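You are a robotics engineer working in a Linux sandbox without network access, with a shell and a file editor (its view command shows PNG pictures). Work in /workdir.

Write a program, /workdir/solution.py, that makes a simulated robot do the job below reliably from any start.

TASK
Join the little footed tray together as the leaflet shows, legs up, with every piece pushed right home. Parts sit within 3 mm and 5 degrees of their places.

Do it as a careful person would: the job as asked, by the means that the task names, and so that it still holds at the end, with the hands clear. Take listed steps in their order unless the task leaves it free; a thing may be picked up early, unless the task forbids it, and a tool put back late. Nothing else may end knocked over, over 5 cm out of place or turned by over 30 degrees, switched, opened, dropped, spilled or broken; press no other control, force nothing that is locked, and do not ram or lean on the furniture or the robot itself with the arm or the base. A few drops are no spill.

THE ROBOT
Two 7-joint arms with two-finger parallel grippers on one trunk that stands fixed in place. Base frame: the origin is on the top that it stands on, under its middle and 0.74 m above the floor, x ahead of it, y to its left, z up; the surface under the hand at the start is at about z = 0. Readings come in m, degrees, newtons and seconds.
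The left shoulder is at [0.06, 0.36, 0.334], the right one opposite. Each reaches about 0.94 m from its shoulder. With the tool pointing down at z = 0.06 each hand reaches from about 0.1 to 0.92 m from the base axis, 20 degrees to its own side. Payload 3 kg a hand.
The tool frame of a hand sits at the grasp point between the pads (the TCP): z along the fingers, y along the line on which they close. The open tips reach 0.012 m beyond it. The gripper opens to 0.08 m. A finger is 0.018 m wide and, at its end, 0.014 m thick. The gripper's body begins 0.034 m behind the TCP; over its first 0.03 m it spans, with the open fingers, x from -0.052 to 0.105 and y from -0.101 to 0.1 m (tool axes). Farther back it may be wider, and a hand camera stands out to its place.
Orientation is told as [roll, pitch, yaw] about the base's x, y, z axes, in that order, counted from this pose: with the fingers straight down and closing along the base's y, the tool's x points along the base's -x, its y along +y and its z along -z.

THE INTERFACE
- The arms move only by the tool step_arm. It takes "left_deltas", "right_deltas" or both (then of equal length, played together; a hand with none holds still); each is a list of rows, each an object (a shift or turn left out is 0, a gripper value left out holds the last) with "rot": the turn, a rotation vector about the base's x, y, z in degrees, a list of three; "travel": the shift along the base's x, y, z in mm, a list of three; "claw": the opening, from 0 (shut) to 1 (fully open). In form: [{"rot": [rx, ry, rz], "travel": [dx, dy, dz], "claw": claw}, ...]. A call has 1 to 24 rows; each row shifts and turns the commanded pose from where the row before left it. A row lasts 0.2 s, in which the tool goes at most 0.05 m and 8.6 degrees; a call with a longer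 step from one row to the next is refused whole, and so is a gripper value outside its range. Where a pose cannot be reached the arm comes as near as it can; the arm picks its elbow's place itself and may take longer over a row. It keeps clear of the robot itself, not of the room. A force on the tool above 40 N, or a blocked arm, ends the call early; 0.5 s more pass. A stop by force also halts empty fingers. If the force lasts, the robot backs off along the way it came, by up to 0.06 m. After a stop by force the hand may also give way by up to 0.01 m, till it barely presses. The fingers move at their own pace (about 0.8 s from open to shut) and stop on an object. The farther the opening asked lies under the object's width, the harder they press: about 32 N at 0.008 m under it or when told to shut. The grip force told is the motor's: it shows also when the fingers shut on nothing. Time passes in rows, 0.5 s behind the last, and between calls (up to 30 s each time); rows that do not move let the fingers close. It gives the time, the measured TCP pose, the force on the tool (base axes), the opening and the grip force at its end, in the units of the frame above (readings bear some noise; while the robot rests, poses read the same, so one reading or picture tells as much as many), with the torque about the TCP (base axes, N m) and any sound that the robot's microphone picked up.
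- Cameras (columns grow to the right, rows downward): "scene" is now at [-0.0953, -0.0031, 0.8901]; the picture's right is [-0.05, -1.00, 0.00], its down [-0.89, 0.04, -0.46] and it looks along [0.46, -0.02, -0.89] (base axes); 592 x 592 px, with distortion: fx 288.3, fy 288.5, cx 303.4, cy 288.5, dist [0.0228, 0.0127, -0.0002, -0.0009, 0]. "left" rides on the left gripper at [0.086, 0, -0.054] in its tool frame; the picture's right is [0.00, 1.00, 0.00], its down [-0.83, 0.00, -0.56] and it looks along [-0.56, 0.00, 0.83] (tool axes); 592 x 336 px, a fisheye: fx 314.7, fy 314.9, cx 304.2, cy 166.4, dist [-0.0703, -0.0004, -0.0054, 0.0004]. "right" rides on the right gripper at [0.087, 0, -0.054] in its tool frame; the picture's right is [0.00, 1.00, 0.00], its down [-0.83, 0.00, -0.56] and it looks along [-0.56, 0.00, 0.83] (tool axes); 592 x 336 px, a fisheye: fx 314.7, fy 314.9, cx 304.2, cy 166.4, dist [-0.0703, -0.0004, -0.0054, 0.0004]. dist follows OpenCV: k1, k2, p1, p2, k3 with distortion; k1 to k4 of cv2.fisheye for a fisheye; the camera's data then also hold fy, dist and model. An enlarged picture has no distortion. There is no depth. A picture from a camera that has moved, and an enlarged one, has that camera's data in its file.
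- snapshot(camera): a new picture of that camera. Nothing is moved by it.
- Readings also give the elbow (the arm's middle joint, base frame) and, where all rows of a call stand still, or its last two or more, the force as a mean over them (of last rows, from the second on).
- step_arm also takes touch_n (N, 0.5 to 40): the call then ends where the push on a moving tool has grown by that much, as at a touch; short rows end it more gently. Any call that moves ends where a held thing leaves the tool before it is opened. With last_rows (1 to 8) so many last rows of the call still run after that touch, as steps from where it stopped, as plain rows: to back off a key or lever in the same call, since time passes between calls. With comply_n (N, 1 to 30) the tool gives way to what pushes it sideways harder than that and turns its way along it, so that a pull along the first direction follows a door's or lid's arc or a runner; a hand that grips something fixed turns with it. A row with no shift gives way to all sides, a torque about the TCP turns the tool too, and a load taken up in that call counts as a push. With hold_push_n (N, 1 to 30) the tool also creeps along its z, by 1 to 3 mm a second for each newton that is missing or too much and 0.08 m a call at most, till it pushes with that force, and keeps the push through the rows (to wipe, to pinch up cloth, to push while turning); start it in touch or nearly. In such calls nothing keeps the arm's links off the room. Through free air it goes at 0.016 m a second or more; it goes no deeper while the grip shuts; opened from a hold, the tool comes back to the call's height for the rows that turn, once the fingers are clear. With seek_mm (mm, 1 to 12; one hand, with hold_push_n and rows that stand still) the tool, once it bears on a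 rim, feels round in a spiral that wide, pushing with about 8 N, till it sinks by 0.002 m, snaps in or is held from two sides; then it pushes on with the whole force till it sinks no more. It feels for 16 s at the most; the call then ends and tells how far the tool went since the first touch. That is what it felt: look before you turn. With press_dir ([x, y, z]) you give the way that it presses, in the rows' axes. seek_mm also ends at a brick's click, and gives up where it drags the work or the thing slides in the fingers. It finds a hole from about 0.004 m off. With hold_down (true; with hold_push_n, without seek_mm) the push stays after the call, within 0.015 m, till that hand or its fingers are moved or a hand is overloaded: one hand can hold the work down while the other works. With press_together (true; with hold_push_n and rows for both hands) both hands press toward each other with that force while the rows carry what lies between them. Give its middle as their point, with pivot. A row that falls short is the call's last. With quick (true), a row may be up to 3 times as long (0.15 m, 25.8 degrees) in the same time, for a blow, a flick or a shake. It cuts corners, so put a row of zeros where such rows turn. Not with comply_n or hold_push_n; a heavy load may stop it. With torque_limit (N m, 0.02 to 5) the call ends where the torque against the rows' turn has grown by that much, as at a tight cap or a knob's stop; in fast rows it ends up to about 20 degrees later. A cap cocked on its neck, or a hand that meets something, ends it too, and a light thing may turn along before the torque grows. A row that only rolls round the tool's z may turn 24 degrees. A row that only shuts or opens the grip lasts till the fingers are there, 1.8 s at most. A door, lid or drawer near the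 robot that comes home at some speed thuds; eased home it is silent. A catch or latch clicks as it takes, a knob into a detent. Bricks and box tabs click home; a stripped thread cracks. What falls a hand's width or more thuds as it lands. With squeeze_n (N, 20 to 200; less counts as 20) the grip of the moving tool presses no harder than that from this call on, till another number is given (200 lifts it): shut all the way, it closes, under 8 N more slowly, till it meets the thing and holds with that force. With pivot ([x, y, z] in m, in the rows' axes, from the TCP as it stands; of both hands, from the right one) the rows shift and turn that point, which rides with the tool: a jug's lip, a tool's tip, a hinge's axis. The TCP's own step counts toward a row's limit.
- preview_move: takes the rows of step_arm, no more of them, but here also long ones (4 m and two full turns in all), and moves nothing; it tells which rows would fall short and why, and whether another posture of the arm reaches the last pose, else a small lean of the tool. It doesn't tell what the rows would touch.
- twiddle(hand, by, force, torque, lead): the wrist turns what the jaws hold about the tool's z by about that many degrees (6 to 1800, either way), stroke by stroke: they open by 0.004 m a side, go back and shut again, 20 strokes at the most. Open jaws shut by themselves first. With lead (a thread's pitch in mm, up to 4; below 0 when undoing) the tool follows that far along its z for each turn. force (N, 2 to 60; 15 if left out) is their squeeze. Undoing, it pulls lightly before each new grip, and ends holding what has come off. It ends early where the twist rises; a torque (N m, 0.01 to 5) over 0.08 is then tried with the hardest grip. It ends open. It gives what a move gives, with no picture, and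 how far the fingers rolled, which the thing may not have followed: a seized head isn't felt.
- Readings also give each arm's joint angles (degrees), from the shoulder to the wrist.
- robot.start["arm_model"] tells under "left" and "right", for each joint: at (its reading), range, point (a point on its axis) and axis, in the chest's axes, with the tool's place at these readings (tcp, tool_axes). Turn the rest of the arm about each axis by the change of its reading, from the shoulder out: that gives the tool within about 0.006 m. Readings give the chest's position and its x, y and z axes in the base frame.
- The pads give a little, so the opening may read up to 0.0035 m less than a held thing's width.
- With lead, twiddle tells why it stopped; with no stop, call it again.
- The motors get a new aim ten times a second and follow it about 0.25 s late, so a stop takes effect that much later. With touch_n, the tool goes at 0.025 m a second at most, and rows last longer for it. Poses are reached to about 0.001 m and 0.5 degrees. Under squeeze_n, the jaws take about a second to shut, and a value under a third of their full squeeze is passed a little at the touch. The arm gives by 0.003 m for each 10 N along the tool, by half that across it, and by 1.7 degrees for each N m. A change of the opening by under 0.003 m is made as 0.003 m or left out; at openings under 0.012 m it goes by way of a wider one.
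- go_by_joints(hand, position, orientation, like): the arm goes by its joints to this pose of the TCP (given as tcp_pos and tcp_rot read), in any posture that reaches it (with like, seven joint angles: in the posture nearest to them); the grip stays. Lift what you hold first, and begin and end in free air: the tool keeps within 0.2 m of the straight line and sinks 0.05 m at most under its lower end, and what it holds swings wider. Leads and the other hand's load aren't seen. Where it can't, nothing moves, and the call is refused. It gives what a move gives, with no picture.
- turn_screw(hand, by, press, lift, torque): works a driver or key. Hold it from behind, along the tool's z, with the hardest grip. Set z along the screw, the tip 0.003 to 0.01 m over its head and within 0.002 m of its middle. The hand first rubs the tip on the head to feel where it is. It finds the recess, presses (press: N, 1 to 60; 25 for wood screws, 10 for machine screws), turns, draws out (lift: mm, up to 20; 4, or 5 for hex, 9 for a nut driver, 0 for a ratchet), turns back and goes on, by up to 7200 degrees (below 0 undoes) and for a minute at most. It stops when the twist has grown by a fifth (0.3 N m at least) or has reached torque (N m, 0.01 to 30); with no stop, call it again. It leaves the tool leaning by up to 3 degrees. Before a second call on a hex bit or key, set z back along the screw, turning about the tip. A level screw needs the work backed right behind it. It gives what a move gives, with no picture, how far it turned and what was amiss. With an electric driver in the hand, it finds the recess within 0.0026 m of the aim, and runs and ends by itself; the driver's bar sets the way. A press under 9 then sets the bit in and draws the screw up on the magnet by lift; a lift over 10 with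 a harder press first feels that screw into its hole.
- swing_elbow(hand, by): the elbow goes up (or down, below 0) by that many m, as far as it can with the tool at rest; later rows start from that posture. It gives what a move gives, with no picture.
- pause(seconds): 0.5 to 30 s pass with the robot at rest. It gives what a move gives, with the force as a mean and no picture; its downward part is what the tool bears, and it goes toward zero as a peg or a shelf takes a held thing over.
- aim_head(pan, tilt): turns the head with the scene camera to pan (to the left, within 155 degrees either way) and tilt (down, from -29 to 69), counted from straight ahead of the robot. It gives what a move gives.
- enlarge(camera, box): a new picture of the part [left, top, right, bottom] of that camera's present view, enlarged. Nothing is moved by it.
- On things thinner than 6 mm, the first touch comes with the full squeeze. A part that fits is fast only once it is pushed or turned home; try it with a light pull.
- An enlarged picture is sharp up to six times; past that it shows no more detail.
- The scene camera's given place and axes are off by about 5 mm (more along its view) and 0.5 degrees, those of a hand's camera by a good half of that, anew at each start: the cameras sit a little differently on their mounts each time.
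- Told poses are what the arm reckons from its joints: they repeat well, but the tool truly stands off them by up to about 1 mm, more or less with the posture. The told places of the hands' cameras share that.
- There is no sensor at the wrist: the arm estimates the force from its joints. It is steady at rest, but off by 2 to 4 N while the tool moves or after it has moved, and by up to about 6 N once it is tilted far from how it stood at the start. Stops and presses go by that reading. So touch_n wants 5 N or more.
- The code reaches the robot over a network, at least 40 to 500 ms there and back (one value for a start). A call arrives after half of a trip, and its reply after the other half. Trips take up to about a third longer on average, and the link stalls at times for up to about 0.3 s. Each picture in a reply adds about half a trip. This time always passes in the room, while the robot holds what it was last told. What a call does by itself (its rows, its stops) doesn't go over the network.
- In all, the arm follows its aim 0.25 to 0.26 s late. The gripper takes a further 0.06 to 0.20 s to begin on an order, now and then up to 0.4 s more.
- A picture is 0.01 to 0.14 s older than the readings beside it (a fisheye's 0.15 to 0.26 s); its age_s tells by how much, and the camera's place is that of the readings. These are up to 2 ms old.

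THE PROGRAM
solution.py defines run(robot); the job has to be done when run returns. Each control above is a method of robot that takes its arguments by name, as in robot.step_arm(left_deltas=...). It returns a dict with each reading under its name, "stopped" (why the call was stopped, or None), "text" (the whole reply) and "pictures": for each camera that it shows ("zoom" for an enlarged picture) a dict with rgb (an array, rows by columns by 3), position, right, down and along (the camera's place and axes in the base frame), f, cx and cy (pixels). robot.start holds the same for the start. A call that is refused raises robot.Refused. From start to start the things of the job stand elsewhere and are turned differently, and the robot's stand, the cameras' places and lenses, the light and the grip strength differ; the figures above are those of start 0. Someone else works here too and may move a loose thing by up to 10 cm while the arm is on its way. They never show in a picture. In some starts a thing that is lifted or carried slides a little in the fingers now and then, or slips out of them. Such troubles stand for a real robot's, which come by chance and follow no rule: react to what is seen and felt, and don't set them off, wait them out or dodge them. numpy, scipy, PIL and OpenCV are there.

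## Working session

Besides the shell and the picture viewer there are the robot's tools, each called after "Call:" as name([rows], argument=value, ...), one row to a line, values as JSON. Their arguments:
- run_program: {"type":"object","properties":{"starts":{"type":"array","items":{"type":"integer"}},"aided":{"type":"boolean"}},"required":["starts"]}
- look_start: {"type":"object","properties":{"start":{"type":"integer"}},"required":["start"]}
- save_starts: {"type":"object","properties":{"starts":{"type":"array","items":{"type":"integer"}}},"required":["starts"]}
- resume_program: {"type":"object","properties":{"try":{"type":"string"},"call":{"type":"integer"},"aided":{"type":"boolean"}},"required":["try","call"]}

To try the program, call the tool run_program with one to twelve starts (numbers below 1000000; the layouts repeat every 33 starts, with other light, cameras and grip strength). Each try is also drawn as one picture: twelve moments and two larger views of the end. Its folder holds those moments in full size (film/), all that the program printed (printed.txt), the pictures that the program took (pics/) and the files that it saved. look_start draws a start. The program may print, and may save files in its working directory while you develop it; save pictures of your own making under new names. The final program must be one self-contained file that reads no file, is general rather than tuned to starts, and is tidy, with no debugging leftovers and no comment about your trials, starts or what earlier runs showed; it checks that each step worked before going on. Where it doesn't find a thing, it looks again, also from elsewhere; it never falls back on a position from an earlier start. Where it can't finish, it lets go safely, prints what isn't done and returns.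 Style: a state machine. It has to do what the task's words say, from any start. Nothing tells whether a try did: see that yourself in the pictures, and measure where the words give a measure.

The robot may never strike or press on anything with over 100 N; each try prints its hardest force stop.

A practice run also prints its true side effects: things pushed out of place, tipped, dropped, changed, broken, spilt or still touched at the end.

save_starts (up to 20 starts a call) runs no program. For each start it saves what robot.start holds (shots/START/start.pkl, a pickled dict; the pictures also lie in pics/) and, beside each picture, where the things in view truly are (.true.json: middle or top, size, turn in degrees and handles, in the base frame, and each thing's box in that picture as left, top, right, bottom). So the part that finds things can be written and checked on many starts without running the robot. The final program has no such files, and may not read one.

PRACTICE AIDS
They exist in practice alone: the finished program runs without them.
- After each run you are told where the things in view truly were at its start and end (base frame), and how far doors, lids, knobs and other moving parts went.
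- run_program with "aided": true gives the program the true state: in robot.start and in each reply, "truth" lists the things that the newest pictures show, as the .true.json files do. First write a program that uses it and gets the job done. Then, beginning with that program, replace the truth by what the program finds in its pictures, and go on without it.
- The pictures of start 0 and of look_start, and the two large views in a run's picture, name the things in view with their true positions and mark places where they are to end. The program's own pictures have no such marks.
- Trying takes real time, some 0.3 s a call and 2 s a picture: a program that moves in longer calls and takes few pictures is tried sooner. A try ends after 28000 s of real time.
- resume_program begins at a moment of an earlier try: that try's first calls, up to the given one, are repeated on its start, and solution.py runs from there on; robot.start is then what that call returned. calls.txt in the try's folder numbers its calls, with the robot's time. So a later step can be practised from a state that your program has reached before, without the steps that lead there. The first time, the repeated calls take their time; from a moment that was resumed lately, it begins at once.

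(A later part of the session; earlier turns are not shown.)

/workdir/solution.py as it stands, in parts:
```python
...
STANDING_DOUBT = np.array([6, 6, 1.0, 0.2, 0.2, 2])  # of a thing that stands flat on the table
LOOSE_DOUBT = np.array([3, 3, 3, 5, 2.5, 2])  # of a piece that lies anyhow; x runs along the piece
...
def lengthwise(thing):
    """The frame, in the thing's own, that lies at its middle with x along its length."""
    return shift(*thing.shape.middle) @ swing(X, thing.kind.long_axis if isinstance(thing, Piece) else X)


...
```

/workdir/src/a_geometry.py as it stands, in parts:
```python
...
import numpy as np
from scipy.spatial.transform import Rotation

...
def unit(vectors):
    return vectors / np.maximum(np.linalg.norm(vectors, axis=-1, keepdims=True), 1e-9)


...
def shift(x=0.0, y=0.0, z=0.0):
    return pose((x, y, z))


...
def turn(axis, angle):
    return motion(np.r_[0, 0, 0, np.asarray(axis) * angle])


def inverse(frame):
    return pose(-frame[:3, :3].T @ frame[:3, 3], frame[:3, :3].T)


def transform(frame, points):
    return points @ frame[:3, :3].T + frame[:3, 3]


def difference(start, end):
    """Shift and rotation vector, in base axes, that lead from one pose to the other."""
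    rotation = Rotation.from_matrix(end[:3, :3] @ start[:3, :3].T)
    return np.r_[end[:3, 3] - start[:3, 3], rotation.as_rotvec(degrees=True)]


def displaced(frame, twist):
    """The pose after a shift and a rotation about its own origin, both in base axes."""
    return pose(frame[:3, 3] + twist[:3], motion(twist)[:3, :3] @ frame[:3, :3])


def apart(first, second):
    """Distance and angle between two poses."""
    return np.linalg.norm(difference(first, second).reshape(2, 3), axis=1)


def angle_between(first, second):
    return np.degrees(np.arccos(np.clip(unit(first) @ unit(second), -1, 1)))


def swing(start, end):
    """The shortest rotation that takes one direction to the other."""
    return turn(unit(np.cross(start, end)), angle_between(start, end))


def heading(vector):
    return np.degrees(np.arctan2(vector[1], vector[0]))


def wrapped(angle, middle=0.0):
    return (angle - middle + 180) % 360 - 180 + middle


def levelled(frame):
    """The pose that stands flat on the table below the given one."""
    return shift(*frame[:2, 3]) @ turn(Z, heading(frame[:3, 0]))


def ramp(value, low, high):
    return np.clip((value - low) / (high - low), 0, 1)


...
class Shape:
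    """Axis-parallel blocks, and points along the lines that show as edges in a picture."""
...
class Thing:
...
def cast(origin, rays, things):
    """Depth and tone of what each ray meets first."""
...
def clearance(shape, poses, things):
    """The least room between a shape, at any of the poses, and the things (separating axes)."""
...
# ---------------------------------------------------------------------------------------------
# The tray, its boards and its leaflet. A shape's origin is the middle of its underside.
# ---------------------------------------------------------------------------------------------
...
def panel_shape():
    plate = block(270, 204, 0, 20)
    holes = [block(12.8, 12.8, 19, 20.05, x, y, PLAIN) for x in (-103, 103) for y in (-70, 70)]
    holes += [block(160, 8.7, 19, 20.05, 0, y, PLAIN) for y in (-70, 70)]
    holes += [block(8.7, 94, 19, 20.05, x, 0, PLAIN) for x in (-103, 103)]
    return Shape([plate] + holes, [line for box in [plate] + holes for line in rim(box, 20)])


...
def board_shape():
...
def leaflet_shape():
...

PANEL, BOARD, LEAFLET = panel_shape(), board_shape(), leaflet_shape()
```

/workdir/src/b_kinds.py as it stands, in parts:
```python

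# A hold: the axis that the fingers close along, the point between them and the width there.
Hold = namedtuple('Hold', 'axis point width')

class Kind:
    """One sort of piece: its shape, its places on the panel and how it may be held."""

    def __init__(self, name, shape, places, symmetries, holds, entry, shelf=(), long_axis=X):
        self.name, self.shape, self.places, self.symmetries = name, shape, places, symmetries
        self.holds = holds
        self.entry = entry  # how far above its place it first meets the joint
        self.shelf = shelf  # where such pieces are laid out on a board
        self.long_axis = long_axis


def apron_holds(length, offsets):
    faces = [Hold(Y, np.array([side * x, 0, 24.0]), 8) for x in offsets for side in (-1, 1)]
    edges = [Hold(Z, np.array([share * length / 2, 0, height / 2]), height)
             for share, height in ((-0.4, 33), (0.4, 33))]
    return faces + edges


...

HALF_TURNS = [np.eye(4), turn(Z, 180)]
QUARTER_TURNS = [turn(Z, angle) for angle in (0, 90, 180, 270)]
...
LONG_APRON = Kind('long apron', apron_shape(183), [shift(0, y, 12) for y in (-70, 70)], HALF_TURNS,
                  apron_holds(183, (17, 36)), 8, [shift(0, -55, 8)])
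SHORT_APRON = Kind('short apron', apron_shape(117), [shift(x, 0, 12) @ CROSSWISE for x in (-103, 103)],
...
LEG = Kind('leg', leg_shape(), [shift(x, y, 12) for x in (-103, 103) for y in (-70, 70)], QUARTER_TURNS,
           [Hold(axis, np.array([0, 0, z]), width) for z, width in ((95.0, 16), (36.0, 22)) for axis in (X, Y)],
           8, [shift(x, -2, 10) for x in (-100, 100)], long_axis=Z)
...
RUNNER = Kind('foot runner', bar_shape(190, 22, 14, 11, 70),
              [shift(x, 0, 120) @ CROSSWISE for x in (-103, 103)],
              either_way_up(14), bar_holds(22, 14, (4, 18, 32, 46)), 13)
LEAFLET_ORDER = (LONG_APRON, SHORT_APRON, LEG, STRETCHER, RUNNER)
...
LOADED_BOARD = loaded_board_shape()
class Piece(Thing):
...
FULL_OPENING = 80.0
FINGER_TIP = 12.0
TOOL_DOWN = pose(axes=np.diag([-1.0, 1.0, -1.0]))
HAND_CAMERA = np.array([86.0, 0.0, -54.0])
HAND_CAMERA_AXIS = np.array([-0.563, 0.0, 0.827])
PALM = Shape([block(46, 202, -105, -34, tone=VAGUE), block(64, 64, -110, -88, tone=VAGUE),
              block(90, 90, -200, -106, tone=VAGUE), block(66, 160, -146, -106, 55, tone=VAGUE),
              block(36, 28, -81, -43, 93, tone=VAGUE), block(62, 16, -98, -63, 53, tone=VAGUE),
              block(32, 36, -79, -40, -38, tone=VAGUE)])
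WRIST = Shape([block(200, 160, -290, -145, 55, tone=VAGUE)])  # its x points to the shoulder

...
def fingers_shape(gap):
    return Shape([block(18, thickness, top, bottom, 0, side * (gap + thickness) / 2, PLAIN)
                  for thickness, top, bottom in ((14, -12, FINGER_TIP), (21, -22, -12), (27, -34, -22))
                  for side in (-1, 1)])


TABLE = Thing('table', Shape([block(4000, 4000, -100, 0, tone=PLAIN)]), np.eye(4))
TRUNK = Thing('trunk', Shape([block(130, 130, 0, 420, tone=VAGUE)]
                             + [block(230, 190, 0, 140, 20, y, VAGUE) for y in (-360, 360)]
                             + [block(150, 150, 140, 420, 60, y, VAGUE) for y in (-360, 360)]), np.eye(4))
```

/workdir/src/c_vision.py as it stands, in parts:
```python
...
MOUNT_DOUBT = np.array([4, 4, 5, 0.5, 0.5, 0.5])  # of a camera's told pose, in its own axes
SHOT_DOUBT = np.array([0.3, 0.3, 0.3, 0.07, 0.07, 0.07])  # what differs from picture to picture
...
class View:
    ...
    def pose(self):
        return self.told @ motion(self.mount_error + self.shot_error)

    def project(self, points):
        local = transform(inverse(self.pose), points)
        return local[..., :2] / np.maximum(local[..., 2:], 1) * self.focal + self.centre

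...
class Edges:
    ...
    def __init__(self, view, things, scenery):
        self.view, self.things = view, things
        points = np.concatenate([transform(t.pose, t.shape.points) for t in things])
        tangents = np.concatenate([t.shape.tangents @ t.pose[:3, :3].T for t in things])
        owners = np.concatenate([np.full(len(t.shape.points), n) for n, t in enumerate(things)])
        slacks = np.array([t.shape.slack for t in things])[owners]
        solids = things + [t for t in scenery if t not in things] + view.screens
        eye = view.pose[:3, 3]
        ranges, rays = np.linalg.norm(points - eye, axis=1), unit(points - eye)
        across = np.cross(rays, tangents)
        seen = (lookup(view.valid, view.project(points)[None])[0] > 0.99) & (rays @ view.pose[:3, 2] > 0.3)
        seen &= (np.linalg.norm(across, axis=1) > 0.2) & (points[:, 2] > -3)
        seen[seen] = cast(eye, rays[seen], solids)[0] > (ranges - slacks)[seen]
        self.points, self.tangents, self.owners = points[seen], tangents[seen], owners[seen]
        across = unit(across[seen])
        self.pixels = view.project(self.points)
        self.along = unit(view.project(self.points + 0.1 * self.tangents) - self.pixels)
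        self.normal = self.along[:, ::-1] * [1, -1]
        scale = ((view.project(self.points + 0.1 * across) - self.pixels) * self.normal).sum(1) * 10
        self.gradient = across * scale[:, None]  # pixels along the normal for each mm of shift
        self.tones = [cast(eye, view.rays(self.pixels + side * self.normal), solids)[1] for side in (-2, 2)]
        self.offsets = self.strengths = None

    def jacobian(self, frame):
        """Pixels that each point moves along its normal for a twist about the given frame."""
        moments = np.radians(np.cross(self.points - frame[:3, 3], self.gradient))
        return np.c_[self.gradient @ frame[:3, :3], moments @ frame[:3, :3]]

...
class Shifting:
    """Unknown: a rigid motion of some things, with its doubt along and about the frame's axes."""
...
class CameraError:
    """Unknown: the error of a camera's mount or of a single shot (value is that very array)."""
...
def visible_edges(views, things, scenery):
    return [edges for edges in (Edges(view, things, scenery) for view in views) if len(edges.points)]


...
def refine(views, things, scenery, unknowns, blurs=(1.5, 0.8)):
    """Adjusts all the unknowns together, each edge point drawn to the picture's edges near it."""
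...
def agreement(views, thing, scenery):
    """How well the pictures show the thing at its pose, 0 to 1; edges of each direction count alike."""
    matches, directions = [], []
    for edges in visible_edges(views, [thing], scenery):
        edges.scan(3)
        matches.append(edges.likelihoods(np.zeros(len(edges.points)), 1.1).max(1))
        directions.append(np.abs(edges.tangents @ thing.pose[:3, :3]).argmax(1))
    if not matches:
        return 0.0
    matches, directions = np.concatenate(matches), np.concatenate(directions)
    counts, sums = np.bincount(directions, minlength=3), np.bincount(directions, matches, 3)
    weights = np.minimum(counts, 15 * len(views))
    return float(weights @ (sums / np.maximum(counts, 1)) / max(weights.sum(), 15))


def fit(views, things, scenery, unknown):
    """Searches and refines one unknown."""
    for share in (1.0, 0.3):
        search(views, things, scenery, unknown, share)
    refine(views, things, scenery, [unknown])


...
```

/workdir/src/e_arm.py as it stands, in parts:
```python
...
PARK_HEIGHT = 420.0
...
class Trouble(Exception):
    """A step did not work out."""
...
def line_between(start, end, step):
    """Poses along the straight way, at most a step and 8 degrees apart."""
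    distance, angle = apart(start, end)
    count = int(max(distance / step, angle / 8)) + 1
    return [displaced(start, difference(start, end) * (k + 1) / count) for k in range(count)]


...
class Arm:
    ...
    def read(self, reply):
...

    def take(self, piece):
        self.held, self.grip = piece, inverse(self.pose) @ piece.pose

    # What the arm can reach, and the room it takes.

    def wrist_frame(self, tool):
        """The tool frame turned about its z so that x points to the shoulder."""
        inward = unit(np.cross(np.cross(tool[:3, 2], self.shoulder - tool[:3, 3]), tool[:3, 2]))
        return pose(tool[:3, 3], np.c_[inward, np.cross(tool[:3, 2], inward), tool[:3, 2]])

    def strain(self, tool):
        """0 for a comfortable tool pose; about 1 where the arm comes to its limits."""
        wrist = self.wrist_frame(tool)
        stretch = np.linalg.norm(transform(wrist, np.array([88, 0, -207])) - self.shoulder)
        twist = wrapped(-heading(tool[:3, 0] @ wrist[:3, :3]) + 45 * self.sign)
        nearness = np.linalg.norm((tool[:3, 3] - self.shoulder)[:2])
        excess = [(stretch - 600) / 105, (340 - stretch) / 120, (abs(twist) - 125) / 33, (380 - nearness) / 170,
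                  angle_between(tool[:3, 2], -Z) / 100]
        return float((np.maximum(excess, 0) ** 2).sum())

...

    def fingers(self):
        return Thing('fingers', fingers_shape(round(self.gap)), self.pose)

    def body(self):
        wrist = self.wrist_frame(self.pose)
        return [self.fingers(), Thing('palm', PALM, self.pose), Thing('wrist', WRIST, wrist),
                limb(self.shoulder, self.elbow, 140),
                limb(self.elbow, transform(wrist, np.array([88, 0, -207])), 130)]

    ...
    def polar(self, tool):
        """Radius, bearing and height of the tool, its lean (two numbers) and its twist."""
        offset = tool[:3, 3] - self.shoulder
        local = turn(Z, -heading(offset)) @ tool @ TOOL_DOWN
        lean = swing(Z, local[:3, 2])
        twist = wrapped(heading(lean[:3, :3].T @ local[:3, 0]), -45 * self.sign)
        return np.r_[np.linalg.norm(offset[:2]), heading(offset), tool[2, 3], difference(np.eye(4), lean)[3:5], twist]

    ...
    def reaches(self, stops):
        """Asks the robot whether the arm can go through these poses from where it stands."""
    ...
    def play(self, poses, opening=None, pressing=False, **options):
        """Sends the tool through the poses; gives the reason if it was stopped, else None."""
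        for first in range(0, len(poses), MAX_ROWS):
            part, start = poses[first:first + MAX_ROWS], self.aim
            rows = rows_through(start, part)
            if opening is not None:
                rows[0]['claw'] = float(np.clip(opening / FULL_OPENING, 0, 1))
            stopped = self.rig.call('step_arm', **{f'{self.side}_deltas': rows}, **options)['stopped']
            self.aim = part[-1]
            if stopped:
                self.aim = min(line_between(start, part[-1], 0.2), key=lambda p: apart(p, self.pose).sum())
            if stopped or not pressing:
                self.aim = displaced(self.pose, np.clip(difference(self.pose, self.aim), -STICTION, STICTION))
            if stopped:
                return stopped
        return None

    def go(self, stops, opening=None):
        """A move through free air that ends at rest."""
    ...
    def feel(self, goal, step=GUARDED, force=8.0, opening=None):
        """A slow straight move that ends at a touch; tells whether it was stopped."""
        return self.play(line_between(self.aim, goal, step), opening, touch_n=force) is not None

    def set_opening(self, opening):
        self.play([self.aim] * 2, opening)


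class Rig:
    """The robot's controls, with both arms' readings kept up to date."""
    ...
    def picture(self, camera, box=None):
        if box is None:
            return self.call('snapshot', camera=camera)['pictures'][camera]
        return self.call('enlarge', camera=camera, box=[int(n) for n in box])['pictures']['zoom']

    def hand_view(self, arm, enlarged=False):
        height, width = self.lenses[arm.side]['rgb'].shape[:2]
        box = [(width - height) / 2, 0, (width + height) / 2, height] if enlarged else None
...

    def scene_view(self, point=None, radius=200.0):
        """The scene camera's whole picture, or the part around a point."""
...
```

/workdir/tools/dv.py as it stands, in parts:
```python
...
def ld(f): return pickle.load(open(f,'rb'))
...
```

Call:
run_program(starts=[1,14], aided=true)

```text
start 1: the program ran to its end; ended at 60 s after 29 calls; force stops 0; side effects: none; picture: runs/013_start1/film.png
truly, at the start (base frame, m): footed tray panel middle [0.614, 0.039, 0.01], turned -102.0 degrees; square leg middle [0.581, -0.165, 0.07], turned 90.0 degrees; square leg middle [0.564, 0.251, 0.07], turned 93.0 degrees; square leg middle [0.582, -0.365, 0.07], turned 90.0 degrees; square leg middle [0.553, 0.451, 0.07], turned 93.0 degrees; long apron middle [0.635, -0.265, 0.028], turned 90.0 degrees; short apron middle [0.692, -0.264, 0.028], turned 90.0 degrees; long stretcher middle [0.525, -0.265, 0.022], turned 90.0 degrees; foot runner middle [0.426, -0.263, 0.013], turned 82.0 degrees; long apron middle [0.611, 0.354, 0.028], turned 93.0 degrees; short apron middle [0.668, 0.357, 0.028], turned 93.0 degrees; long stretcher middle [0.502, 0.348, 0.022], turned 93.0 degrees; foot runner middle [0.435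, 0.466, 0.016], turned -75.0 degrees; first footed tray board middle [0.58, -0.265, 0.009], turned 90.0 degrees; second footed tray board middle [0.557, 0.351, 0.009], turned 93.0 degrees
truly, at the end (base frame, m): footed tray panel middle [0.614, 0.039, 0.01], turned -102.0 degrees; square leg middle [0.581, -0.165, 0.07], turned 90.0 degrees; square leg middle [0.564, 0.251, 0.07], turned 93.0 degrees; square leg middle [0.582, -0.365, 0.07], turned 90.0 degrees; square leg middle [0.553, 0.451, 0.07], turned 93.0 degrees; long apron middle [0.635, -0.265, 0.028], turned 90.0 degrees; short apron middle [0.692, -0.264, 0.028], turned 90.0 degrees; long stretcher middle [0.525, -0.265, 0.022], turned 90.0 degrees; foot runner middle [0.426, -0.263, 0.013], turned 82.0 degrees; long apron middle [0.611, 0.354, 0.028], turned 93.0 degrees; short apron middle [0.668, 0.357, 0.028], turned 93.0 degrees; long stretcher middle [0.502, 0.348, 0.022], turned 93.0 degrees; foot runner middle [0.435, 0.466, 0.016], turned -75.0 degrees
right [-103, -88, -72, -55, -36, -15, 5, 26, 46, 64, 81, 96, 110, 123, 136, 148, 159, 171, 183, 194]
True 0.5 [ 507.   28.  303.    0.    0. -103.]
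True 0.0 [449.  -6. 303.   0.   0.  81.]
True 0.55 [638.  15. 303.   0.   0. 195.]
left [-190, -178, -167, -156, -144, -132, -120, -106, -92, -77, -60, -40, -20, 2, 23, 44, 63, 80, 95]
True 0.38 [ 610.   -5.  303.    0.    0. -190.]
True 0.0 [405.  17. 303.   0.   0. -77.]
True 0.21 [451. -20. 303.   0.   0.  95.]

start 14: the program ran to its end; ended at 36 s after 17 calls; force stops 0; side effects: none; picture: runs/013_start14/film.png
truly, at the start (base frame, m): footed tray panel middle [0.523, 0.077, 0.01], turned -41.0 degrees; square leg middle [0.352, -0.089, 0.07], turned 48.0 degrees; square leg middle [0.668, 0.188, 0.07], turned 50.0 degrees; square leg middle [0.219, -0.238, 0.07], turned 48.0 degrees; square leg middle [0.795, 0.343, 0.07], turned 50.0 degrees; long apron middle [0.325, -0.199, 0.028], turned 48.0 degrees; short apron middle [0.368, -0.236, 0.028], turned 48.0 degrees; long stretcher middle [0.243, -0.126, 0.022], turned 48.0 degrees; foot runner middle [0.185, -0.089, 0.023], turned -126.0 degrees; long apron middle [0.772, 0.232, 0.028], turned 50.0 degrees; short apron middle [0.816, 0.196, 0.028], turned 50.0 degrees; long stretcher middle [0.688, 0.302, 0.022], turned 50.0 degrees; foot runner middle [0.641, 0.341, 0.023], turned 50.0 degrees; footed tray leaflet middle [0.332, 0.389, 0.133], turned 49.0 degrees; second footed tray board middle [0.73, 0.267, 0.009], turned 50.0 degrees
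truly, at the end (base frame, m): footed tray panel middle [0.523, 0.077, 0.01], turned -41.0 degrees; square leg middle [0.352, -0.089, 0.07], turned 48.0 degrees; square leg middle [0.668, 0.188, 0.07], turned 50.0 degrees; square leg middle [0.219, -0.238, 0.07], turned 48.0 degrees; square leg middle [0.795, 0.343, 0.07], turned 50.0 degrees; long apron middle [0.325, -0.199, 0.028], turned 48.0 degrees; short apron middle [0.368, -0.236, 0.028], turned 48.0 degrees; long stretcher middle [0.243, -0.126, 0.022], turned 48.0 degrees; foot runner middle [0.185, -0.089, 0.023], turned -126.0 degrees; long apron middle [0.772, 0.232, 0.028], turned 50.0 degrees; short apron middle [0.816, 0.196, 0.028], turned 50.0 degrees; long stretcher middle [0.688, 0.302, 0.022], turned 50.0 degrees; foot runner middle [0.641, 0.341, 0.023], turned 50.0 degrees
left [-124, -111, -97, -82, -66, -48, -30, -11, 8, 27, 45, 63, 79, 94]
True 0.3 [ 721.    5.  303.    0.    0. -125.]
True 0.0 [499.  -4. 303.   0.   0. -11.]
True 0.2 [642. -20. 303.   0.   0.  95.]
```

```bash
cd /workdir && python - <<'EOF'
s=open('src/c_vision.py').read()
s=s.replace('''        self.along = unit(view.project(self.points + 0.1 * self.tangents) - self.pixels)
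        self.normal = self.along[:, ::-1] * [1, -1]
        scale = ((view.project(self.points + 0.1 * across) - self.pixels) * self.normal).sum(1) * 10
        self.gradient = across * scale[:, None]  # pixels along the normal for each mm of shift
''','''        along = unit(view.project(self.points + 0.1 * self.tangents) - self.pixels)
        normal = along[:, ::-1] * [1, -1]
        scale = ((view.project(self.points + 0.1 * across) - self.pixels) * normal).sum(1, keepdims=True) * 10
        stride = np.hypot(1, 0.25 * scale)  # a pixel, or more where rounded corners show up close
        self.along, self.normal = along * stride, normal * stride
        self.gradient = across * scale / stride  # strides along the normal for each mm of shift
''')
s=s.replace('"""Pixels that each point moves','"""Strides that each point moves')
s=s.replace('''def fit(views, things, scenery, unknown):''','''def exposure(views, thing, scenery):
    """How much of the thing the views should show: edge points seen, for each that it has."""
    sharp = sum(ramp(np.linalg.norm(edges.gradient, axis=1), 0.3, 0.8).sum()
                for edges in visible_edges(views, [thing], scenery))
    return sharp / len(thing.shape.points)


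def fit(views, things, scenery, unknown):''')
open('src/c_vision.py','w').write(s)

s=open('src/e_arm.py').read()
a=s.index('    def wrist_frame'); b=s.index('    def fingers(self)')
s=s[:a]+'''    def wrist_frames(self, tools):
        """The tool frames turned about their z so that x points to the shoulder."""
        frames = np.array(tools)
        frames[..., :3, 1] = unit(np.cross(frames[..., :3, 2], self.shoulder - frames[..., :3, 3]))
        frames[..., :3, 0] = np.cross(frames[..., :3, 1], frames[..., :3, 2])
        return frames

    def strain(self, tools):
        """0 for a comfortable tool pose; about 1 where the arm comes to its limits."""
        tools = np.asarray(tools)
        wrists = self.wrist_frames(tools)
        stretch = np.linalg.norm((wrists @ np.r_[WRIST_CENTRE, 1])[..., :3] - self.shoulder, axis=-1)
        cosine, sine = ((tools[..., :3, 0] * wrists[..., :3, axis]).sum(-1) for axis in (0, 1))
        twist = wrapped(45 * self.sign - heading((cosine, sine)))
        nearness = np.linalg.norm(tools[..., :2, 3] - self.shoulder[:2], axis=-1)
        lean = np.degrees(np.arccos(np.clip(-tools[..., 2, 2], -1, 1)))
        excess = [(stretch - 600) / 105, (340 - stretch) / 120, (np.abs(twist) - 120) / 38,
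                  (380 - nearness) / 170, lean / 100]
        return (np.maximum(excess, 0) ** 2).sum(0)

    def room(self, tools, things):
        """The least room around the hand and the wrist, without the fingers, at the tool poses."""
        return min(clearance(PALM, tools, things), clearance(WRIST, self.wrist_frames(tools), things))

'''+s[b:]
s=s.replace('wrist = self.wrist_frame(self.pose)','wrist = self.wrist_frames(self.pose)').replace('np.array([88, 0, -207])','WRIST_CENTRE')
s=s.replace('''    def take(self, piece):
        self.held, self.grip = piece, inverse(self.pose) @ piece.pose
''','''    def take(self, piece):
        self.held, self.grip = piece, inverse(self.pose) @ piece.pose

    @property
    def empty(self):
        return self.gap < 4.0
''')
open('src/e_arm.py','w').write(s)

s=open('src/b_kinds.py').read()
s=s.replace("WRIST = Shape(","WRIST_CENTRE = np.array([88.0, 0.0, -207.0])\nWRIST = Shape(")
a=s.index('# A hold:'); b=s.index('class Kind')
s=s[:a]+'''# A hold: the axis that the fingers close along, the point between them, the width there, and a
# cost. Long pieces are best held off their middle, so that the hand's camera sees their near end.
Hold = namedtuple('Hold', 'axis point width cost')


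'''+s[b:]
a=s.index('def apron_holds'); b=s.index('HALF_TURNS =')
s=s[:a]+'''def row_of_holds(axis, height, width, offsets):
    return [Hold(axis, np.array([side * x, 0, height]), width, 0.15 * rank)
            for rank, x in enumerate(offsets) for side in (-1, 1)]


def apron_holds(length, offsets):
    return row_of_holds(Y, 24.0, 8, offsets) + row_of_holds(Z, 16.5, 33, [0.2 * length])


def bar_holds(width, height, offsets):
    return row_of_holds(Y, height / 2, width, offsets) + row_of_holds(Z, height / 2, height, offsets)


'''+s[b:]
s=s.replace('''           [Hold(axis, np.array([0, 0, z]), width) for z, width in ((95.0, 16), (36.0, 22)) for axis in (X, Y)],''',
'''           [Hold(axis, np.array([0, 0, z]), width, cost) for axis in (X, Y)
            for z, width, cost in ((95.0, 16, 0), (80.0, 16, 0.3), (40.0, 22, 0.5))],''')
s=s.replace("apron_holds(183, (17, 36))","apron_holds(183, (14, 36))")
open('src/b_kinds.py','w').write(s)
EOF
cat > src/f_plan.py <<'EOF'


# ---------------------------------------------------------------------------------------------
# Planning: which hand takes which piece, how, and where to
# ---------------------------------------------------------------------------------------------

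MAX_STRAIN = 1.15
SAFE_HEIGHT = 155.0  # of the tool: its fingers are then above every piece, wherever it stands
PALM_ROOM, FINGER_ROOM, TRAVEL_ROOM = 4.0, 1.2, 18.0

Grasp = namedtuple('Grasp', 'cost tool hold opening')
Seat = namedtuple('Seat', 'place goal')  # the goal is the piece's pose in the panel's frame
Handover = namedtuple('Handover', 'where grasp')  # the piece's pose in the air; the taker's grasp there


def raised(frame, height):
    return shift(z=max(height - frame[2, 3], 0)) @ frame


def stand_off(tool):
    """Where the hand stops to look before it goes in along its own axis."""
    return tool @ shift(z=-np.clip((SAFE_HEIGHT - tool[2, 3]) / max(-tool[2, 2], 0.3), 70, 170))


def grasps(kind, where):
    """Ways to take a piece at this pose from above, whether or not there is room for them."""
    found = []
    for hold, sign in itertools.product(kind.holds, (1, -1)):
        closing = sign * where[:3, :3] @ hold.axis
        slope = abs(90 - angle_between(closing, Z))
        if slope > 50:
            continue
        for ease in (0, 0.35, 0.7, 1) if slope > 4 else (0,):
            across = unit(closing * [1, 1, 1 - ease])
            down = unit(across * across[2] - Z)
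            upright = pose(transform(where, hold.point), np.c_[np.cross(across, down), across, down])
            blind = hold.point[0] * (where[:3, 0] @ upright[:3, 0]) < 0
            found += [Grasp(hold.cost + blind + abs(pitch) / 50 + ease * slope / 30,
                            upright @ turn(Y, pitch), hold, hold.width + 20)
                      for pitch in (0, -15, 15, -30, 30, -45, 45)]
    return found


def fitted_in(arm, grasp, piece, obstacles):
    """The grasp as deep and as wide open as there is room for; None if there is none."""
    reach = ((transform(piece.pose, piece.shape.corners) - grasp.tool[:3, 3]) @ grasp.tool[:3, 2]).min()
    near = [thing for thing in obstacles if clearance(fingers_shape(50), grasp.tool, [thing]) < 60]
    for back in np.arange(0, min(FINGER_TIP - 5 - reach, 14) + 0.1, 1.0):
        tool = grasp.tool @ shift(z=-back)
        if clearance(fingers_shape(grasp.hold.width), tool, near) < FINGER_ROOM:
            continue
        way_in = [tool @ shift(z=-distance) for distance in (0, 15, 35, 60, 100)]
        for spare in (20, 13, 8):
            if clearance(fingers_shape(grasp.hold.width + spare), way_in, near) >= FINGER_ROOM:
                way_out = [shift(z=height) @ tool for height in (30, 70, 130)]
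                if min(arm.room(way_in + way_out, obstacles), arm.room(way_in, [piece])) < PALM_ROOM:
                    return None
                return grasp._replace(cost=grasp.cost + (20 - spare) / 40, tool=tool, opening=grasp.hold.width + spare)
    return None


def has_room(arm, tool, width, obstacles):
    """Whether the hand can come down to this pose and open there."""
    way = [shift(z=height) @ tool for height in (0, 20, 45, 80, 130)]
    return (clearance(fingers_shape(round(width) + 14), way, obstacles) >= FINGER_ROOM
            and arm.room(way, obstacles) >= PALM_ROOM)


def lift_strain(arm, tools):
    """The strain at the tool poses and above them, whichever is more."""
    return np.maximum(arm.strain(tools), arm.strain(shift(z=110) @ tools))


def meeting_poses(giver, taker, giver_tool, taker_tool):
    """Poses in the air for a piece with two tools on it (given in its frame), easiest first."""
    wrists = [transform(tool, -200 * Z) for tool in (giver_tool, taker_tool)]
    up = unit(-giver_tool[:3, 2] - taker_tool[:3, 2])
    leftward = unit(np.cross(np.cross(up, (wrists[0] - wrists[1]) * giver.sign), up))
    frame = pose((giver_tool[:3, 3] + taker_tool[:3, 3]) / 2, np.c_[np.cross(leftward, up), leftward, up])
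    poses = np.array([shift(x, y, z) @ turn(Z, yaw) @ inverse(frame) for x in (560, 480, 400) for y in (-90, 0, 90)
                      for z in (230, 330) for yaw in (-25, 0, 25)])
    strains = np.maximum(giver.strain(poses @ giver_tool), taker.strain(poses @ taker_tool))
    return [poses[n] for n in np.argsort(strains + poses[:, 2, 3] / 2000) if strains[n] < 0.8]


def hands_part(giver_tool, giver_gap, taker_tool, taker_gap):
    """Whether two hands on one piece keep clear of each other, also on their ways in and out."""
    for tool, gap, other, other_gap in ((giver_tool, giver_gap, taker_tool, taker_gap),
                                        (taker_tool, taker_gap, giver_tool, giver_gap)):
        way = [tool @ shift(z=-distance) for distance in (0, 20, 45, 80)]
        still = [Thing('palm', PALM, other), Thing('fingers', fingers_shape(round(other_gap)), other)]
        if min(clearance(shape, way, still) for shape in (PALM, fingers_shape(round(gap)))) < 6:
            return False
    return True


class Bench:
    """What is known to be where, and what follows from it for the hands."""

    def __init__(self):
        self.panel, self.boards, self.leaflet, self.pieces = None, [], None, []

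    def things(self, *without):
        everything = [self.panel, self.leaflet] + self.boards + [p for p in self.pieces if not p.lost]
        return [thing for thing in everything if thing and thing not in without]

    def obstacles(self, *without):
        margins = [Thing('leaflet', LEAFLET_ZONE, self.leaflet.pose)] if self.leaflet else []
        return self.things(self.leaflet, *without) + margins + [TRUNK, TABLE]

    def tray(self):
        return [self.panel] + [piece for piece in self.pieces if piece.place is not None]

    def loose(self, kind=None):
        return [p for p in self.pieces if p.place is None and not p.lost and kind in (None, p.kind)]

    def seats(self, kind):
        taken = [piece.place for piece in self.pieces if piece.kind is kind]
        return [Seat(place, where @ spin) for place, where in enumerate(kind.places) if place not in taken
                for spin in kind.symmetries]

    def next_kind(self):
        return next((kind for kind in LEAFLET_ORDER if self.seats(kind)), None)

    def misfit(self, piece):
        """The seat nearest to where the piece is, and how far its worst corner is from there."""
        kind, local = piece.kind, inverse(self.panel.pose) @ piece.pose
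        seats = [Seat(place, where @ spin) for place, where in enumerate(kind.places) for spin in kind.symmetries]
        errors = [transform(local, kind.shape.corners) - transform(seat.goal, kind.shape.corners) for seat in seats]
        best = int(np.argmin([np.linalg.norm(error, axis=1).max() for error in errors]))
        return seats[best], errors[best]

    def burden(self, piece):
        """Another loose piece that is in the way of lifting this one."""
        lifted = [shift(z=height) @ piece.pose for height in (6, 15, 30)]
        return next((other for other in self.loose() if other is not piece
                     and clearance(piece.shape, lifted, [other]) < -1.5), None)

    def seat_strains(self, arm, kind, grips):
        """The free seats, the tool's pose at each for each grip, and the strain there."""
        seats = self.seats(kind)
        tools = self.panel.pose @ np.array([seat.goal for seat in seats]) @ np.linalg.inv(grips)[:, None]
        return seats, tools, lift_strain(arm, tools)

    def placements(self, arm, piece, grip, width, preferred=None):
        """The seats that a piece can be brought to with this grip, best first."""
        seats, (tools,), (strains,) = self.seat_strains(arm, piece.kind, [grip])
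        costs = strains + [0.6 * (seat.place != preferred) for seat in seats]
        return (seats[n] for n in np.argsort(costs)
                if strains[n] < MAX_STRAIN and has_room(arm, tools[n], width, self.obstacles(piece)))

    def ranked_grasps(self, arms, pieces):
        """(cost, arm, piece, grasp, place) for taking a piece to a place in one go, cheapest first."""
        options, table = [], np.full((len(pieces), len(pieces[0].kind.places)), 9.0)
        for (row, piece), arm in itertools.product(enumerate(pieces), arms):
            ways = grasps(piece.kind, piece.pose)
            tools = np.array([grasp.tool for grasp in ways])
            seats, ends, strains = self.seat_strains(arm, piece.kind, np.linalg.inv(tools) @ piece.pose)
            at_piece = lift_strain(arm, tools)[:, None]
            costs = strains + at_piece + np.array([[grasp.cost] for grasp in ways]) + 0.3 * piece.failures
            costs += np.linalg.norm(ends[..., :3, 3] - tools[:, None, :3, 3], axis=2) / 1000
            costs += np.abs(tools[:, None, :3, 0] - ends[..., :3, 0]).sum(2) / 30
            for way, number in np.argwhere(np.maximum(strains, at_piece) < MAX_STRAIN):
                place = seats[number].place
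                options.append((costs[way, number], row, place, arm, ways[way]))
                table[row, place] = min(table[row, place], costs[way, number])
        shares = set(zip(*linear_sum_assignment(table ** 2)))
        options = [(cost + 0.6 * ((row, place) not in shares), arm, pieces[row], grasp, place)
                   for cost, row, place, arm, grasp in options]
        return sorted(options, key=lambda option: option[0])

    def handovers(self, giver, taker, piece, grip, width):
        """Ways to pass a piece to the other hand such that this one can bring it to a seat."""
        options = []
        for seat in self.seats(piece.kind):
            where = self.panel.pose @ seat.goal
            for grasp in grasps(piece.kind, where):
                strain = lift_strain(taker, grasp.tool)
                if strain < MAX_STRAIN and grasp.cost < 1:
                    options.append((strain + grasp.cost, inverse(where) @ grasp.tool, grasp, where))
        for _, local, grasp, where in sorted(options, key=lambda option: option[0]):
            if (not hands_part(inverse(grip), width + 14, local, grasp.opening)
                    or clearance(PALM, local, [Thing('piece', piece.shape, np.eye(4))]) < PALM_ROOM
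                    or not has_room(taker, where @ local, grasp.hold.width, self.obstacles(piece))):
                continue
            for meeting in meeting_poses(giver, taker, inverse(grip), local)[:12]:
                tools = ((giver, meeting @ inverse(grip)), (taker, meeting @ local))
                if all(arm.room([tool, tool @ shift(z=-90)], self.obstacles(piece)) > TRAVEL_ROOM for arm, tool in tools):
                    yield Handover(meeting, grasp._replace(tool=meeting @ local))
                    break

    def free_spots(self, arm, piece, grip, width):
        """Tool poses that lay a held piece on the table, between the things that stand on it."""
        standing = np.concatenate([transform(t.pose, t.shape.corners)[:, :2] for t in [self.panel] + self.boards])
        table = cv2.convexHull(np.r_[standing, [(60, -360), (60, 360)]].astype(np.float32))
        lowest = transform(piece.pose, piece.shape.corners)[:, 2].min()
        spots = np.array([shift(x, y, -lowest) @ turn(Z, yaw) @ shift(*-piece.middle[:2]) @ piece.pose
                          for x in range(150, 760, 25) for y in range(-600, 601, 25) for yaw in range(-90, 90, 30)])
        costs = lift_strain(arm, spots @ inverse(grip)) + np.linalg.norm(spots[:, :2, 3] - piece.middle[:2], axis=1) / 500
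        others = [thing for thing in self.obstacles(piece) if thing is not TABLE]
        for where in spots[np.argsort(costs)[:2500]]:
            corners, tool = transform(where, piece.shape.corners), where @ inverse(grip)
            if (all(cv2.pointPolygonTest(table, (x, y), False) > 0 for x, y, _ in corners)
                    and clearance(piece.shape, where, others) > 22 and lift_strain(arm, tool) < 0.7
                    and has_room(arm, tool, width + 20, others) and arm.room([tool], [TABLE]) > PALM_ROOM):
                yield tool

    def viewpoints(self, arm, point, distance, count=3):
        """Tool poses from which the hand's camera sees a point, from directions far apart."""
        found = []
        for yaw in range(0, 360, 15):
            tool = shift(*point) @ turn(Z, yaw) @ TOOL_DOWN @ shift(*-(HAND_CAMERA + distance * HAND_CAMERA_AXIS))
            eye = transform(tool, HAND_CAMERA)
            walls = [thing for thing in (self.leaflet, TRUNK) if thing]
            if (arm.strain(tool) < 0.5 and cast(eye, unit(point - eye)[None], walls)[0][0] > distance
                    and min(arm.room([tool], self.obstacles()),
                            clearance(fingers_shape(80), tool, self.obstacles())) > TRAVEL_ROOM):
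                found.append(tool)
        found.sort(key=lambda tool: arm.polar(tool)[5])
        chosen = [found[int(n)] for n in np.unique(np.linspace(0, len(found) - 1, count).round())] if found else []
        ends = [abs(arm.polar(tool)[5] - arm.polar(arm.aim)[5]) for tool in chosen]
        return chosen[::-1] if chosen and ends[-1] < ends[0] else chosen
EOF
python - <<'EOF'
s=open('/workdir/src/a_geometry.py').read()
s=s.replace("from scipy.spatial.transform","from scipy.optimize import linear_sum_assignment\nfrom scipy.spatial.transform")
s=s.replace("PANEL, BOARD, LEAFLET = panel_shape(), board_shape(), leaflet_shape()\n","PANEL, BOARD, LEAFLET = panel_shape(), board_shape(), leaflet_shape()\nLEAFLET_ZONE = Shape(LEAFLET.blocks + [-4, -4, 0, 4, 4, 4, 0])\n")
open('/workdir/src/a_geometry.py','w').write(s)
EOF
cat > src/g_states.py <<'EOF'


# ---------------------------------------------------------------------------------------------
# The job, as a state machine: each state does one step, checks it and returns the next state
# ---------------------------------------------------------------------------------------------

SEEN = 0.5  # the agreement from which a thing counts as being where it was fitted
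MAX_SETBACKS = 40
NEAR_DOUBT = np.array([2.0, 2.0, 0.8, 0.3, 0.3, 1.0])  # of a standing thing that was seen before
GRIP_DOUBT = np.array([0.6, 0.3, 0.6, 0.3, 0.4, 0.3])  # of a held piece, in tool axes
SLIDE_DOUBT = np.array([5.0, 0.4, 5.0, 0.5, 5.0, 0.5])  # of one that has slid in the fingers

Job = namedtuple('Job', 'arm piece grasp place')


class Assembler:
    def __init__(self, robot):
        self.rig, self.bench = Rig(robot), Bench()
        self.calibrated = set()
        self.job = self.seat = self.focus = None
        self.setbacks = self.tries = 0

    def run(self):
        state = self.survey
        while state:
            try:
                state = state()
            except Trouble as trouble:
                print(f'Setback: {trouble}.')
                self.setbacks += 1
                state = self.recover if self.setbacks < MAX_SETBACKS else self.finish

    # Getting about.

    def route(self, arm, start, goal, load=None, grip=None):
        """Stops on the lowest clear way from one tool pose to another."""
        obstacles = [thing for thing in self.bench.obstacles(load) if thing is not TABLE]
        for height in np.arange(0 if load else SAFE_HEIGHT, PARK_HEIGHT + 60, 20):
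            stops = [raised(start, height), raised(goal, height)]
            tools = np.array(stops[:1] + arm.way(stops[0], stops[1:], 30))
            if ((not load or clearance(load.shape, tools @ grip, obstacles + [TABLE]) > TRAVEL_ROOM)
                    and clearance(fingers_shape(60), tools, obstacles) > TRAVEL_ROOM
                    and arm.room(tools, obstacles) > TRAVEL_ROOM):
                break
        else:
            stops = [raised(start, 330), raised(goal, 330)]
        return [stop for before, stop in zip([start] + stops, stops + [goal]) if apart(before, stop).max() > 0.01] or [goal]

    def travel(self, arm, goal, opening=None):
        arm.go(self.route(arm, arm.aim, goal, arm.held, arm.grip), opening)

    def park(self, *arms):
        for arm in arms:
            if not arm.held and (apart(arm.pose, arm.home) > 5).any():
                self.travel(arm, arm.home, FULL_OPENING)

    def can_go(self, arm, *stops):
        self.park(self.rig.other(arm))
        return arm.reaches(self.route(arm, arm.aim, stops[0], arm.held, arm.grip) + list(stops[1:]))

    # Looking.

    def look_around(self, point, distance=420.0, arm=None, enlarged=True):
        """Views of a point from up to three directions, by the hand that gets round it best."""
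        arm = arm or min(self.rig.arms, key=lambda a: abs(np.linalg.norm((point - a.shoulder)[:2]) - 480))
        views = []
        for tool in self.bench.viewpoints(arm, point, distance):
            if self.can_go(arm, tool):
                self.travel(arm, tool, FULL_OPENING)
                views.append(self.rig.hand_view(arm, enlarged))
        return views

    def find_standing(self, views, name, shape, centre, radius):
        thing = Thing(name, shape, np.eye(4))
        return thing if hunt(views, thing, self.bench.things(), centre, radius) > SEEN else None

    def follow_tray(self, views):
        """Refits the panel with what is joined to it; tells whether it is still about there."""
        tray = self.bench.tray()
        self.move_tray(levelled(self.bench.panel.pose))
        before = self.bench.panel.pose
        if track(views, tray, self.bench.things(), NEAR_DOUBT) > SEEN - 0.1:
            return True
        self.move_tray(before)
        return False

    def move_tray(self, where):
        change = where @ inverse(self.bench.panel.pose)
        for thing in self.bench.tray():
            thing.pose = change @ thing.pose

    def follow_piece(self, views, piece):
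        """Refits a piece from where it was last; tells whether it is still about there."""
        before, scenery = piece.pose, self.bench.things()
        qualities, poses = [], []
        for doubt, bonus in ((np.array([0.8, 0.8, 0.8, 0.5, 0.5, 0.5]), 0.06), (LOOSE_DOUBT, 0.0)):
            piece.pose = before
            qualities.append(track(views, [piece], scenery, doubt, before @ lengthwise(piece)) + bonus)
            poses.append(piece.pose)
        piece.pose = poses[int(np.argmax(qualities))] if max(qualities) > SEEN else before
        return max(qualities) > SEEN

    def follow_held(self, views, arm):
        """Refits the piece in the fingers, which may have slid there."""
        piece, scenery = arm.held, self.bench.things()
        qualities, poses = [], []
        askew = np.array([0, 1.5, 0, 6, 0, 0]) * (not self.squarely_held(arm))
        for doubt, bonus in ((GRIP_DOUBT, 0.06), (SLIDE_DOUBT, 0.0)):
            piece.pose = arm.pose @ arm.grip
            qualities.append(track(views, [piece], scenery, doubt + askew, arm.pose) + bonus)
            poses.append(piece.pose)
        piece.pose = poses[int(np.argmax(qualities))]
        arm.take(piece)
        return max(qualities) > SEEN - 0.1

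    def squarely_held(self, arm):
        return abs(arm.gap - self.job.grasp.hold.width + 0.4) < 1.2

    def calibrate(self, views):
        """Adjusts the cameras' mounts and the standing things to all the views together."""
        bench = self.bench
        things = bench.things(bench.leaflet)
        for view in views:
            fit([view], things, [bench.leaflet] if bench.leaflet else [],
                CameraError(view.shot_error, (9, 9, 6, 0.6, 0.6, 0.8)))
        mounts = [self.rig.scene_error] + [arm.mount_error for arm in self.rig.arms]
        unknowns = [CameraError(mount, MOUNT_DOUBT) for mount in mounts]
        unknowns += [CameraError(view.shot_error, SHOT_DOUBT) for view in views]
        unknowns += [Shifting([thing], (30, 30, 0.3, 0.05, 0.05, 5)) for thing in things]
        refine(views, things, bench.things(), unknowns, (3.0, 2.0, 1.2, 0.8))

    # The states.

    def survey(self):
        """Finds the panel, the boards with their pieces and the leaflet, and calibrates the cameras."""
        rig, bench = self.rig, self.bench
        for arm in rig.arms:
            arm.go([raised(arm.aim, PARK_HEIGHT), arm.home], FULL_OPENING)
        whole, ahead = rig.scene_view(), np.array([300.0, 0, 0])
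        bench.panel = self.find_standing([whole], 'panel', PANEL, ahead, 750)
        if not bench.panel:
            raise Trouble('the panel is not in sight')
        middle = bench.panel.middle
        views = [rig.scene_view(middle, 480)]
        for _ in range(2):
            bench.boards += filter(None, [self.find_standing(views, 'board', LOADED_BOARD, middle, 600)])
        bench.leaflet = self.find_standing([whole], 'leaflet', LEAFLET, ahead, 750)
        looks = [self.look_around(transform(board.pose, np.array([0, 35, 10]))) for board in bench.boards]
        self.calibrate(views + sum(looks, []))
        if bench.leaflet:
            track([whole], [bench.leaflet], bench.things(), STANDING_DOUBT)
        for board, look in zip(bench.boards, looks):
            board.shape = BOARD
            bench.pieces += [Piece(kind, board.pose @ where) for kind in LEAFLET_ORDER for where in kind.shelf]
            runner = Piece(RUNNER, board.pose @ shift(0, 116, 16))
            runner.lost = True
            bench.pieces.append(runner)
        for look in looks:
            self.review(look)
        return self.choose

    def review(self, views):
        """Checks each piece that the views show, and hunts in them for the lost ones."""
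        bench = self.bench
        for piece in bench.pieces:
            if not piece.lost and exposure(views, piece, bench.things()) > 0.6:
                piece.lost = not self.follow_piece(views, piece)
                if piece.lost or not self.settled(piece):
                    piece.place = None
        for piece in sorted(bench.pieces, key=lambda p: -np.ptp(p.shape.corners, axis=0).max()):
            before = piece.pose
            if piece.lost and exposure(views, piece, []) > 0.5:
                piece.lost = hunt(views, piece, bench.things(), piece.middle, 260) < SEEN
                if piece.lost:
                    piece.pose = before
                else:
                    self.settled(piece)

    def settled(self, piece):
        """Whether the piece sits right home in a place; if so, it is booked as joined there."""
        seat, errors = self.bench.misfit(piece)
        if np.linalg.norm(errors[:, :2], axis=1).max() > 3.0 or errors[:, 2].max() > 1.8:
            return False
        piece.place, piece.pose = seat.place, self.bench.panel.pose @ seat.goal
        return True

    def search(self):
        """Looks again at the spot in doubt."""
        views = self.look_around(self.focus * [1, 1, 0] + [0, 0, 20])
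        if views:
            if exposure(views, self.bench.panel, self.bench.things()) > 0.5 and not self.follow_tray(views):
                panel = Thing('panel', PANEL, self.bench.panel.pose)
                if hunt(views, panel, self.bench.things(*self.bench.tray()), panel.middle, 160) > SEEN:
                    self.move_tray(min((panel.pose @ spin for spin in HALF_TURNS),
                                       key=lambda where: apart(where, self.bench.panel.pose)[1]))
            self.review(views)
        return self.choose

    def choose(self):
        """Picks the next piece in the leaflet's order, and the hand and the grasp for it."""
        bench = self.bench
        kind = bench.next_kind()
        if kind is None:
            return self.inspect
        lost = [piece for piece in bench.pieces if piece.lost]
        if not bench.loose(kind):
            if not lost:
                return self.finish
            self.focus = lost[0].middle
            raise Trouble(f'a {lost[0].name} is not found')
        for job in self.jobs(self.rig.arms, bench.loose(kind)):
            if self.can_go(job.arm, stand_off(job.grasp.tool), job.grasp.tool):
                self.job = job
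                return self.approach
        self.focus = bench.loose(kind)[0].middle
        raise Trouble(f'no hand can take a {kind.name}')

    def jobs(self, arms, pieces):
        """Feasible ways to go on with one of the pieces: straight to its seat, else by a detour."""
        bench, tested = self.bench, set()
        free = [piece for piece in pieces if not bench.burden(piece)]
        for _, arm, piece, grasp, place in bench.ranked_grasps(arms, free) if free else []:
            if (arm, id(grasp)) not in tested:
                tested.add((arm, id(grasp)))
                grasp = fitted_in(arm, grasp, piece, bench.obstacles(piece))
                if grasp and any(bench.placements(arm, piece, inverse(grasp.tool) @ piece.pose, grasp.hold.width)):
                    yield Job(arm, piece, grasp, place)
        for job in itertools.islice(self.any_grasps(arms, free), 12):
            grip = inverse(job.grasp.tool) @ job.piece.pose
            if any(bench.handovers(job.arm, self.rig.other(job.arm), job.piece, grip, job.grasp.hold.width)):
                yield job
        yield from itertools.islice(self.any_grasps(arms, [bench.burden(piece) or piece for piece in pieces]), 6)

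    def any_grasps(self, arms, pieces):
        options = [(lift_strain(arm, grasp.tool), arm, piece, grasp)
                   for arm in arms for piece in pieces for grasp in grasps(piece.kind, piece.pose)]
        for strain, arm, piece, grasp in sorted(options, key=lambda option: option[0] + option[3].cost):
            grasp = strain < MAX_STRAIN and fitted_in(arm, grasp, piece, self.bench.obstacles(piece))
            if grasp:
                yield Job(arm, piece, grasp, None)

    def approach(self):
        """Stops short of the piece and looks where exactly it is."""
        arm, piece, grasp, _ = self.job
        self.focus, expected = piece.middle, piece.pose
        self.travel(arm, stand_off(grasp.tool), FULL_OPENING)
        if not self.follow_piece([self.rig.hand_view(arm)], piece):
            piece.lost = True
            raise Trouble(f'the {piece.name} is not where it was')
        if (apart(expected @ lengthwise(piece), piece.pose @ lengthwise(piece)) > 2.5).any():
            return self.choose
        self.job = self.job._replace(grasp=grasp._replace(tool=piece.pose @ inverse(expected) @ grasp.tool))
        return self.grasp

    def grasp(self):
        arm, piece, grasp, _ = self.job
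        piece.failures += 1
        arm.go([stand_off(grasp.tool)], grasp.opening)
        self.close_on(arm, piece, grasp)
        if arm.feel(shift(z=20) @ arm.aim, force=12):
            raise Trouble(f'the {piece.name} does not come up')
        self.tries = 0
        return self.carry

    def close_on(self, arm, piece, grasp):
        """Goes in from the stand-off and shuts the fingers, which square the piece up between them."""
        if arm.feel(grasp.tool) and apart(arm.pose, grasp.tool)[0] > 3:
            raise Trouble(f'the fingers met something on the way to the {piece.name}')
        arm.set_opening(0)
        if not -3.5 < arm.gap - grasp.hold.width < 6:
            arm.set_opening(grasp.opening)
            raise Trouble(f'the fingers missed the {piece.name}')
        arm.take(piece)
        point, axis = transform(arm.grip, grasp.hold.point), arm.grip[:3, :3] @ grasp.hold.axis
        aligned = np.sign(axis[1]) * Y if self.squarely_held(arm) else axis * [0, 1, 1]
        arm.grip = shift(*point * [1, 0, 1]) @ swing(axis, aligned) @ shift(*-point) @ arm.grip
        piece.pose = arm.pose @ arm.grip

    def hover_pose(self, arm, seat, height):
        """The tool's pose that holds the piece that high above its seat."""
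        return self.bench.panel.pose @ shift(z=height) @ seat.goal @ inverse(arm.grip)

    def leeway(self, piece):
        """A leg comes down a little outside its corner, to pass the aprons' ends."""
        outward = np.sign(self.seat.goal[:3, 3]) * [1, 1, 0] * 2.5 * (piece.kind is LEG)
        return shift(*self.bench.panel.pose[:3, :3] @ outward)

    def carry(self):
        """Brings the held piece over a seat, or to whatever detour it needs."""
        arm, piece, _, place = self.job
        if piece.kind is not self.bench.next_kind() or self.tries > 8:
            return self.set_down
        for seat in itertools.islice(self.bench.placements(arm, piece, arm.grip, arm.gap, place), 4):
            hover = self.hover_pose(arm, seat, piece.kind.entry + (42 if piece.kind is LEG else 20))
            if self.can_go(arm, hover, self.hover_pose(arm, seat, 0)):
                self.seat, self.job = seat, self.job._replace(place=seat.place)
                self.travel(arm, hover)
                return self.line_up
        return self.hand_over

    def line_up(self):
        """Measures the held piece and the tray in one picture."""
        arm, piece = self.job.arm, self.job.piece
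        self.focus = self.bench.panel.middle
        before = self.hover_pose(arm, self.seat, 0)
        views = [self.rig.hand_view(arm)]
        self.tries += 1
        if not self.follow_held(views, arm):
            raise Trouble(f'the {piece.name} is not in the fingers as it was')
        if not self.follow_tray(views):
            raise Trouble('the tray is not where it was')
        return self.carry if (apart(before, self.hover_pose(arm, self.seat, 0)) > (4, 2.5)).any() else self.insert

    def height_left(self, arm):
        return (inverse(self.bench.panel.pose) @ arm.held.pose @ inverse(self.seat.goal))[2, 3]

    def insert(self):
        """Lowers the piece into its joint by feel and presses it home."""
        arm, piece = self.job.arm, self.job.piece
        entry = piece.kind.entry
        lined_up = self.hover_pose(arm, self.seat, entry + 3)
        arm.go([self.leeway(piece) @ raised(lined_up, arm.aim[2, 3])])
        blocked = arm.feel(self.leeway(piece) @ lined_up)
        if not blocked:
            arm.go([lined_up])
            error = difference(arm.pose, lined_up) * [1, 1, 0, 0, 0, 1]
            home = displaced(self.hover_pose(arm, self.seat, -1.5), 0.5 * error)
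            arm.go([raised(home, arm.aim[2, 3])]) if np.abs(error).max() > 0.3 else None
            arm.feel(home, step=2.0 if entry < 20 else 3.0, force=7)
        if self.height_left(arm) > 2.5:
            arm.feel(shift(z=6) @ raised(arm.aim, lined_up[2, 3]), force=15)
            raise Trouble(f'the {piece.name} did not go in')
        arm.play(line_between(arm.aim, shift(z=-3) @ arm.aim, 1.0), pressing=True)
        return self.release

    def release(self):
        """Lets go, backs off and looks whether the piece sits right home."""
        arm, piece = self.job.arm, self.job.piece
        arm.play(line_between(arm.aim, arm.pose, 2.0), pressing=True)
        self.let_go(arm)
        piece.pose = self.bench.panel.pose @ self.seat.goal
        views = [self.rig.hand_view(arm)]
        if not (self.follow_tray(views) and self.follow_piece(views, piece) and self.settled(piece)):
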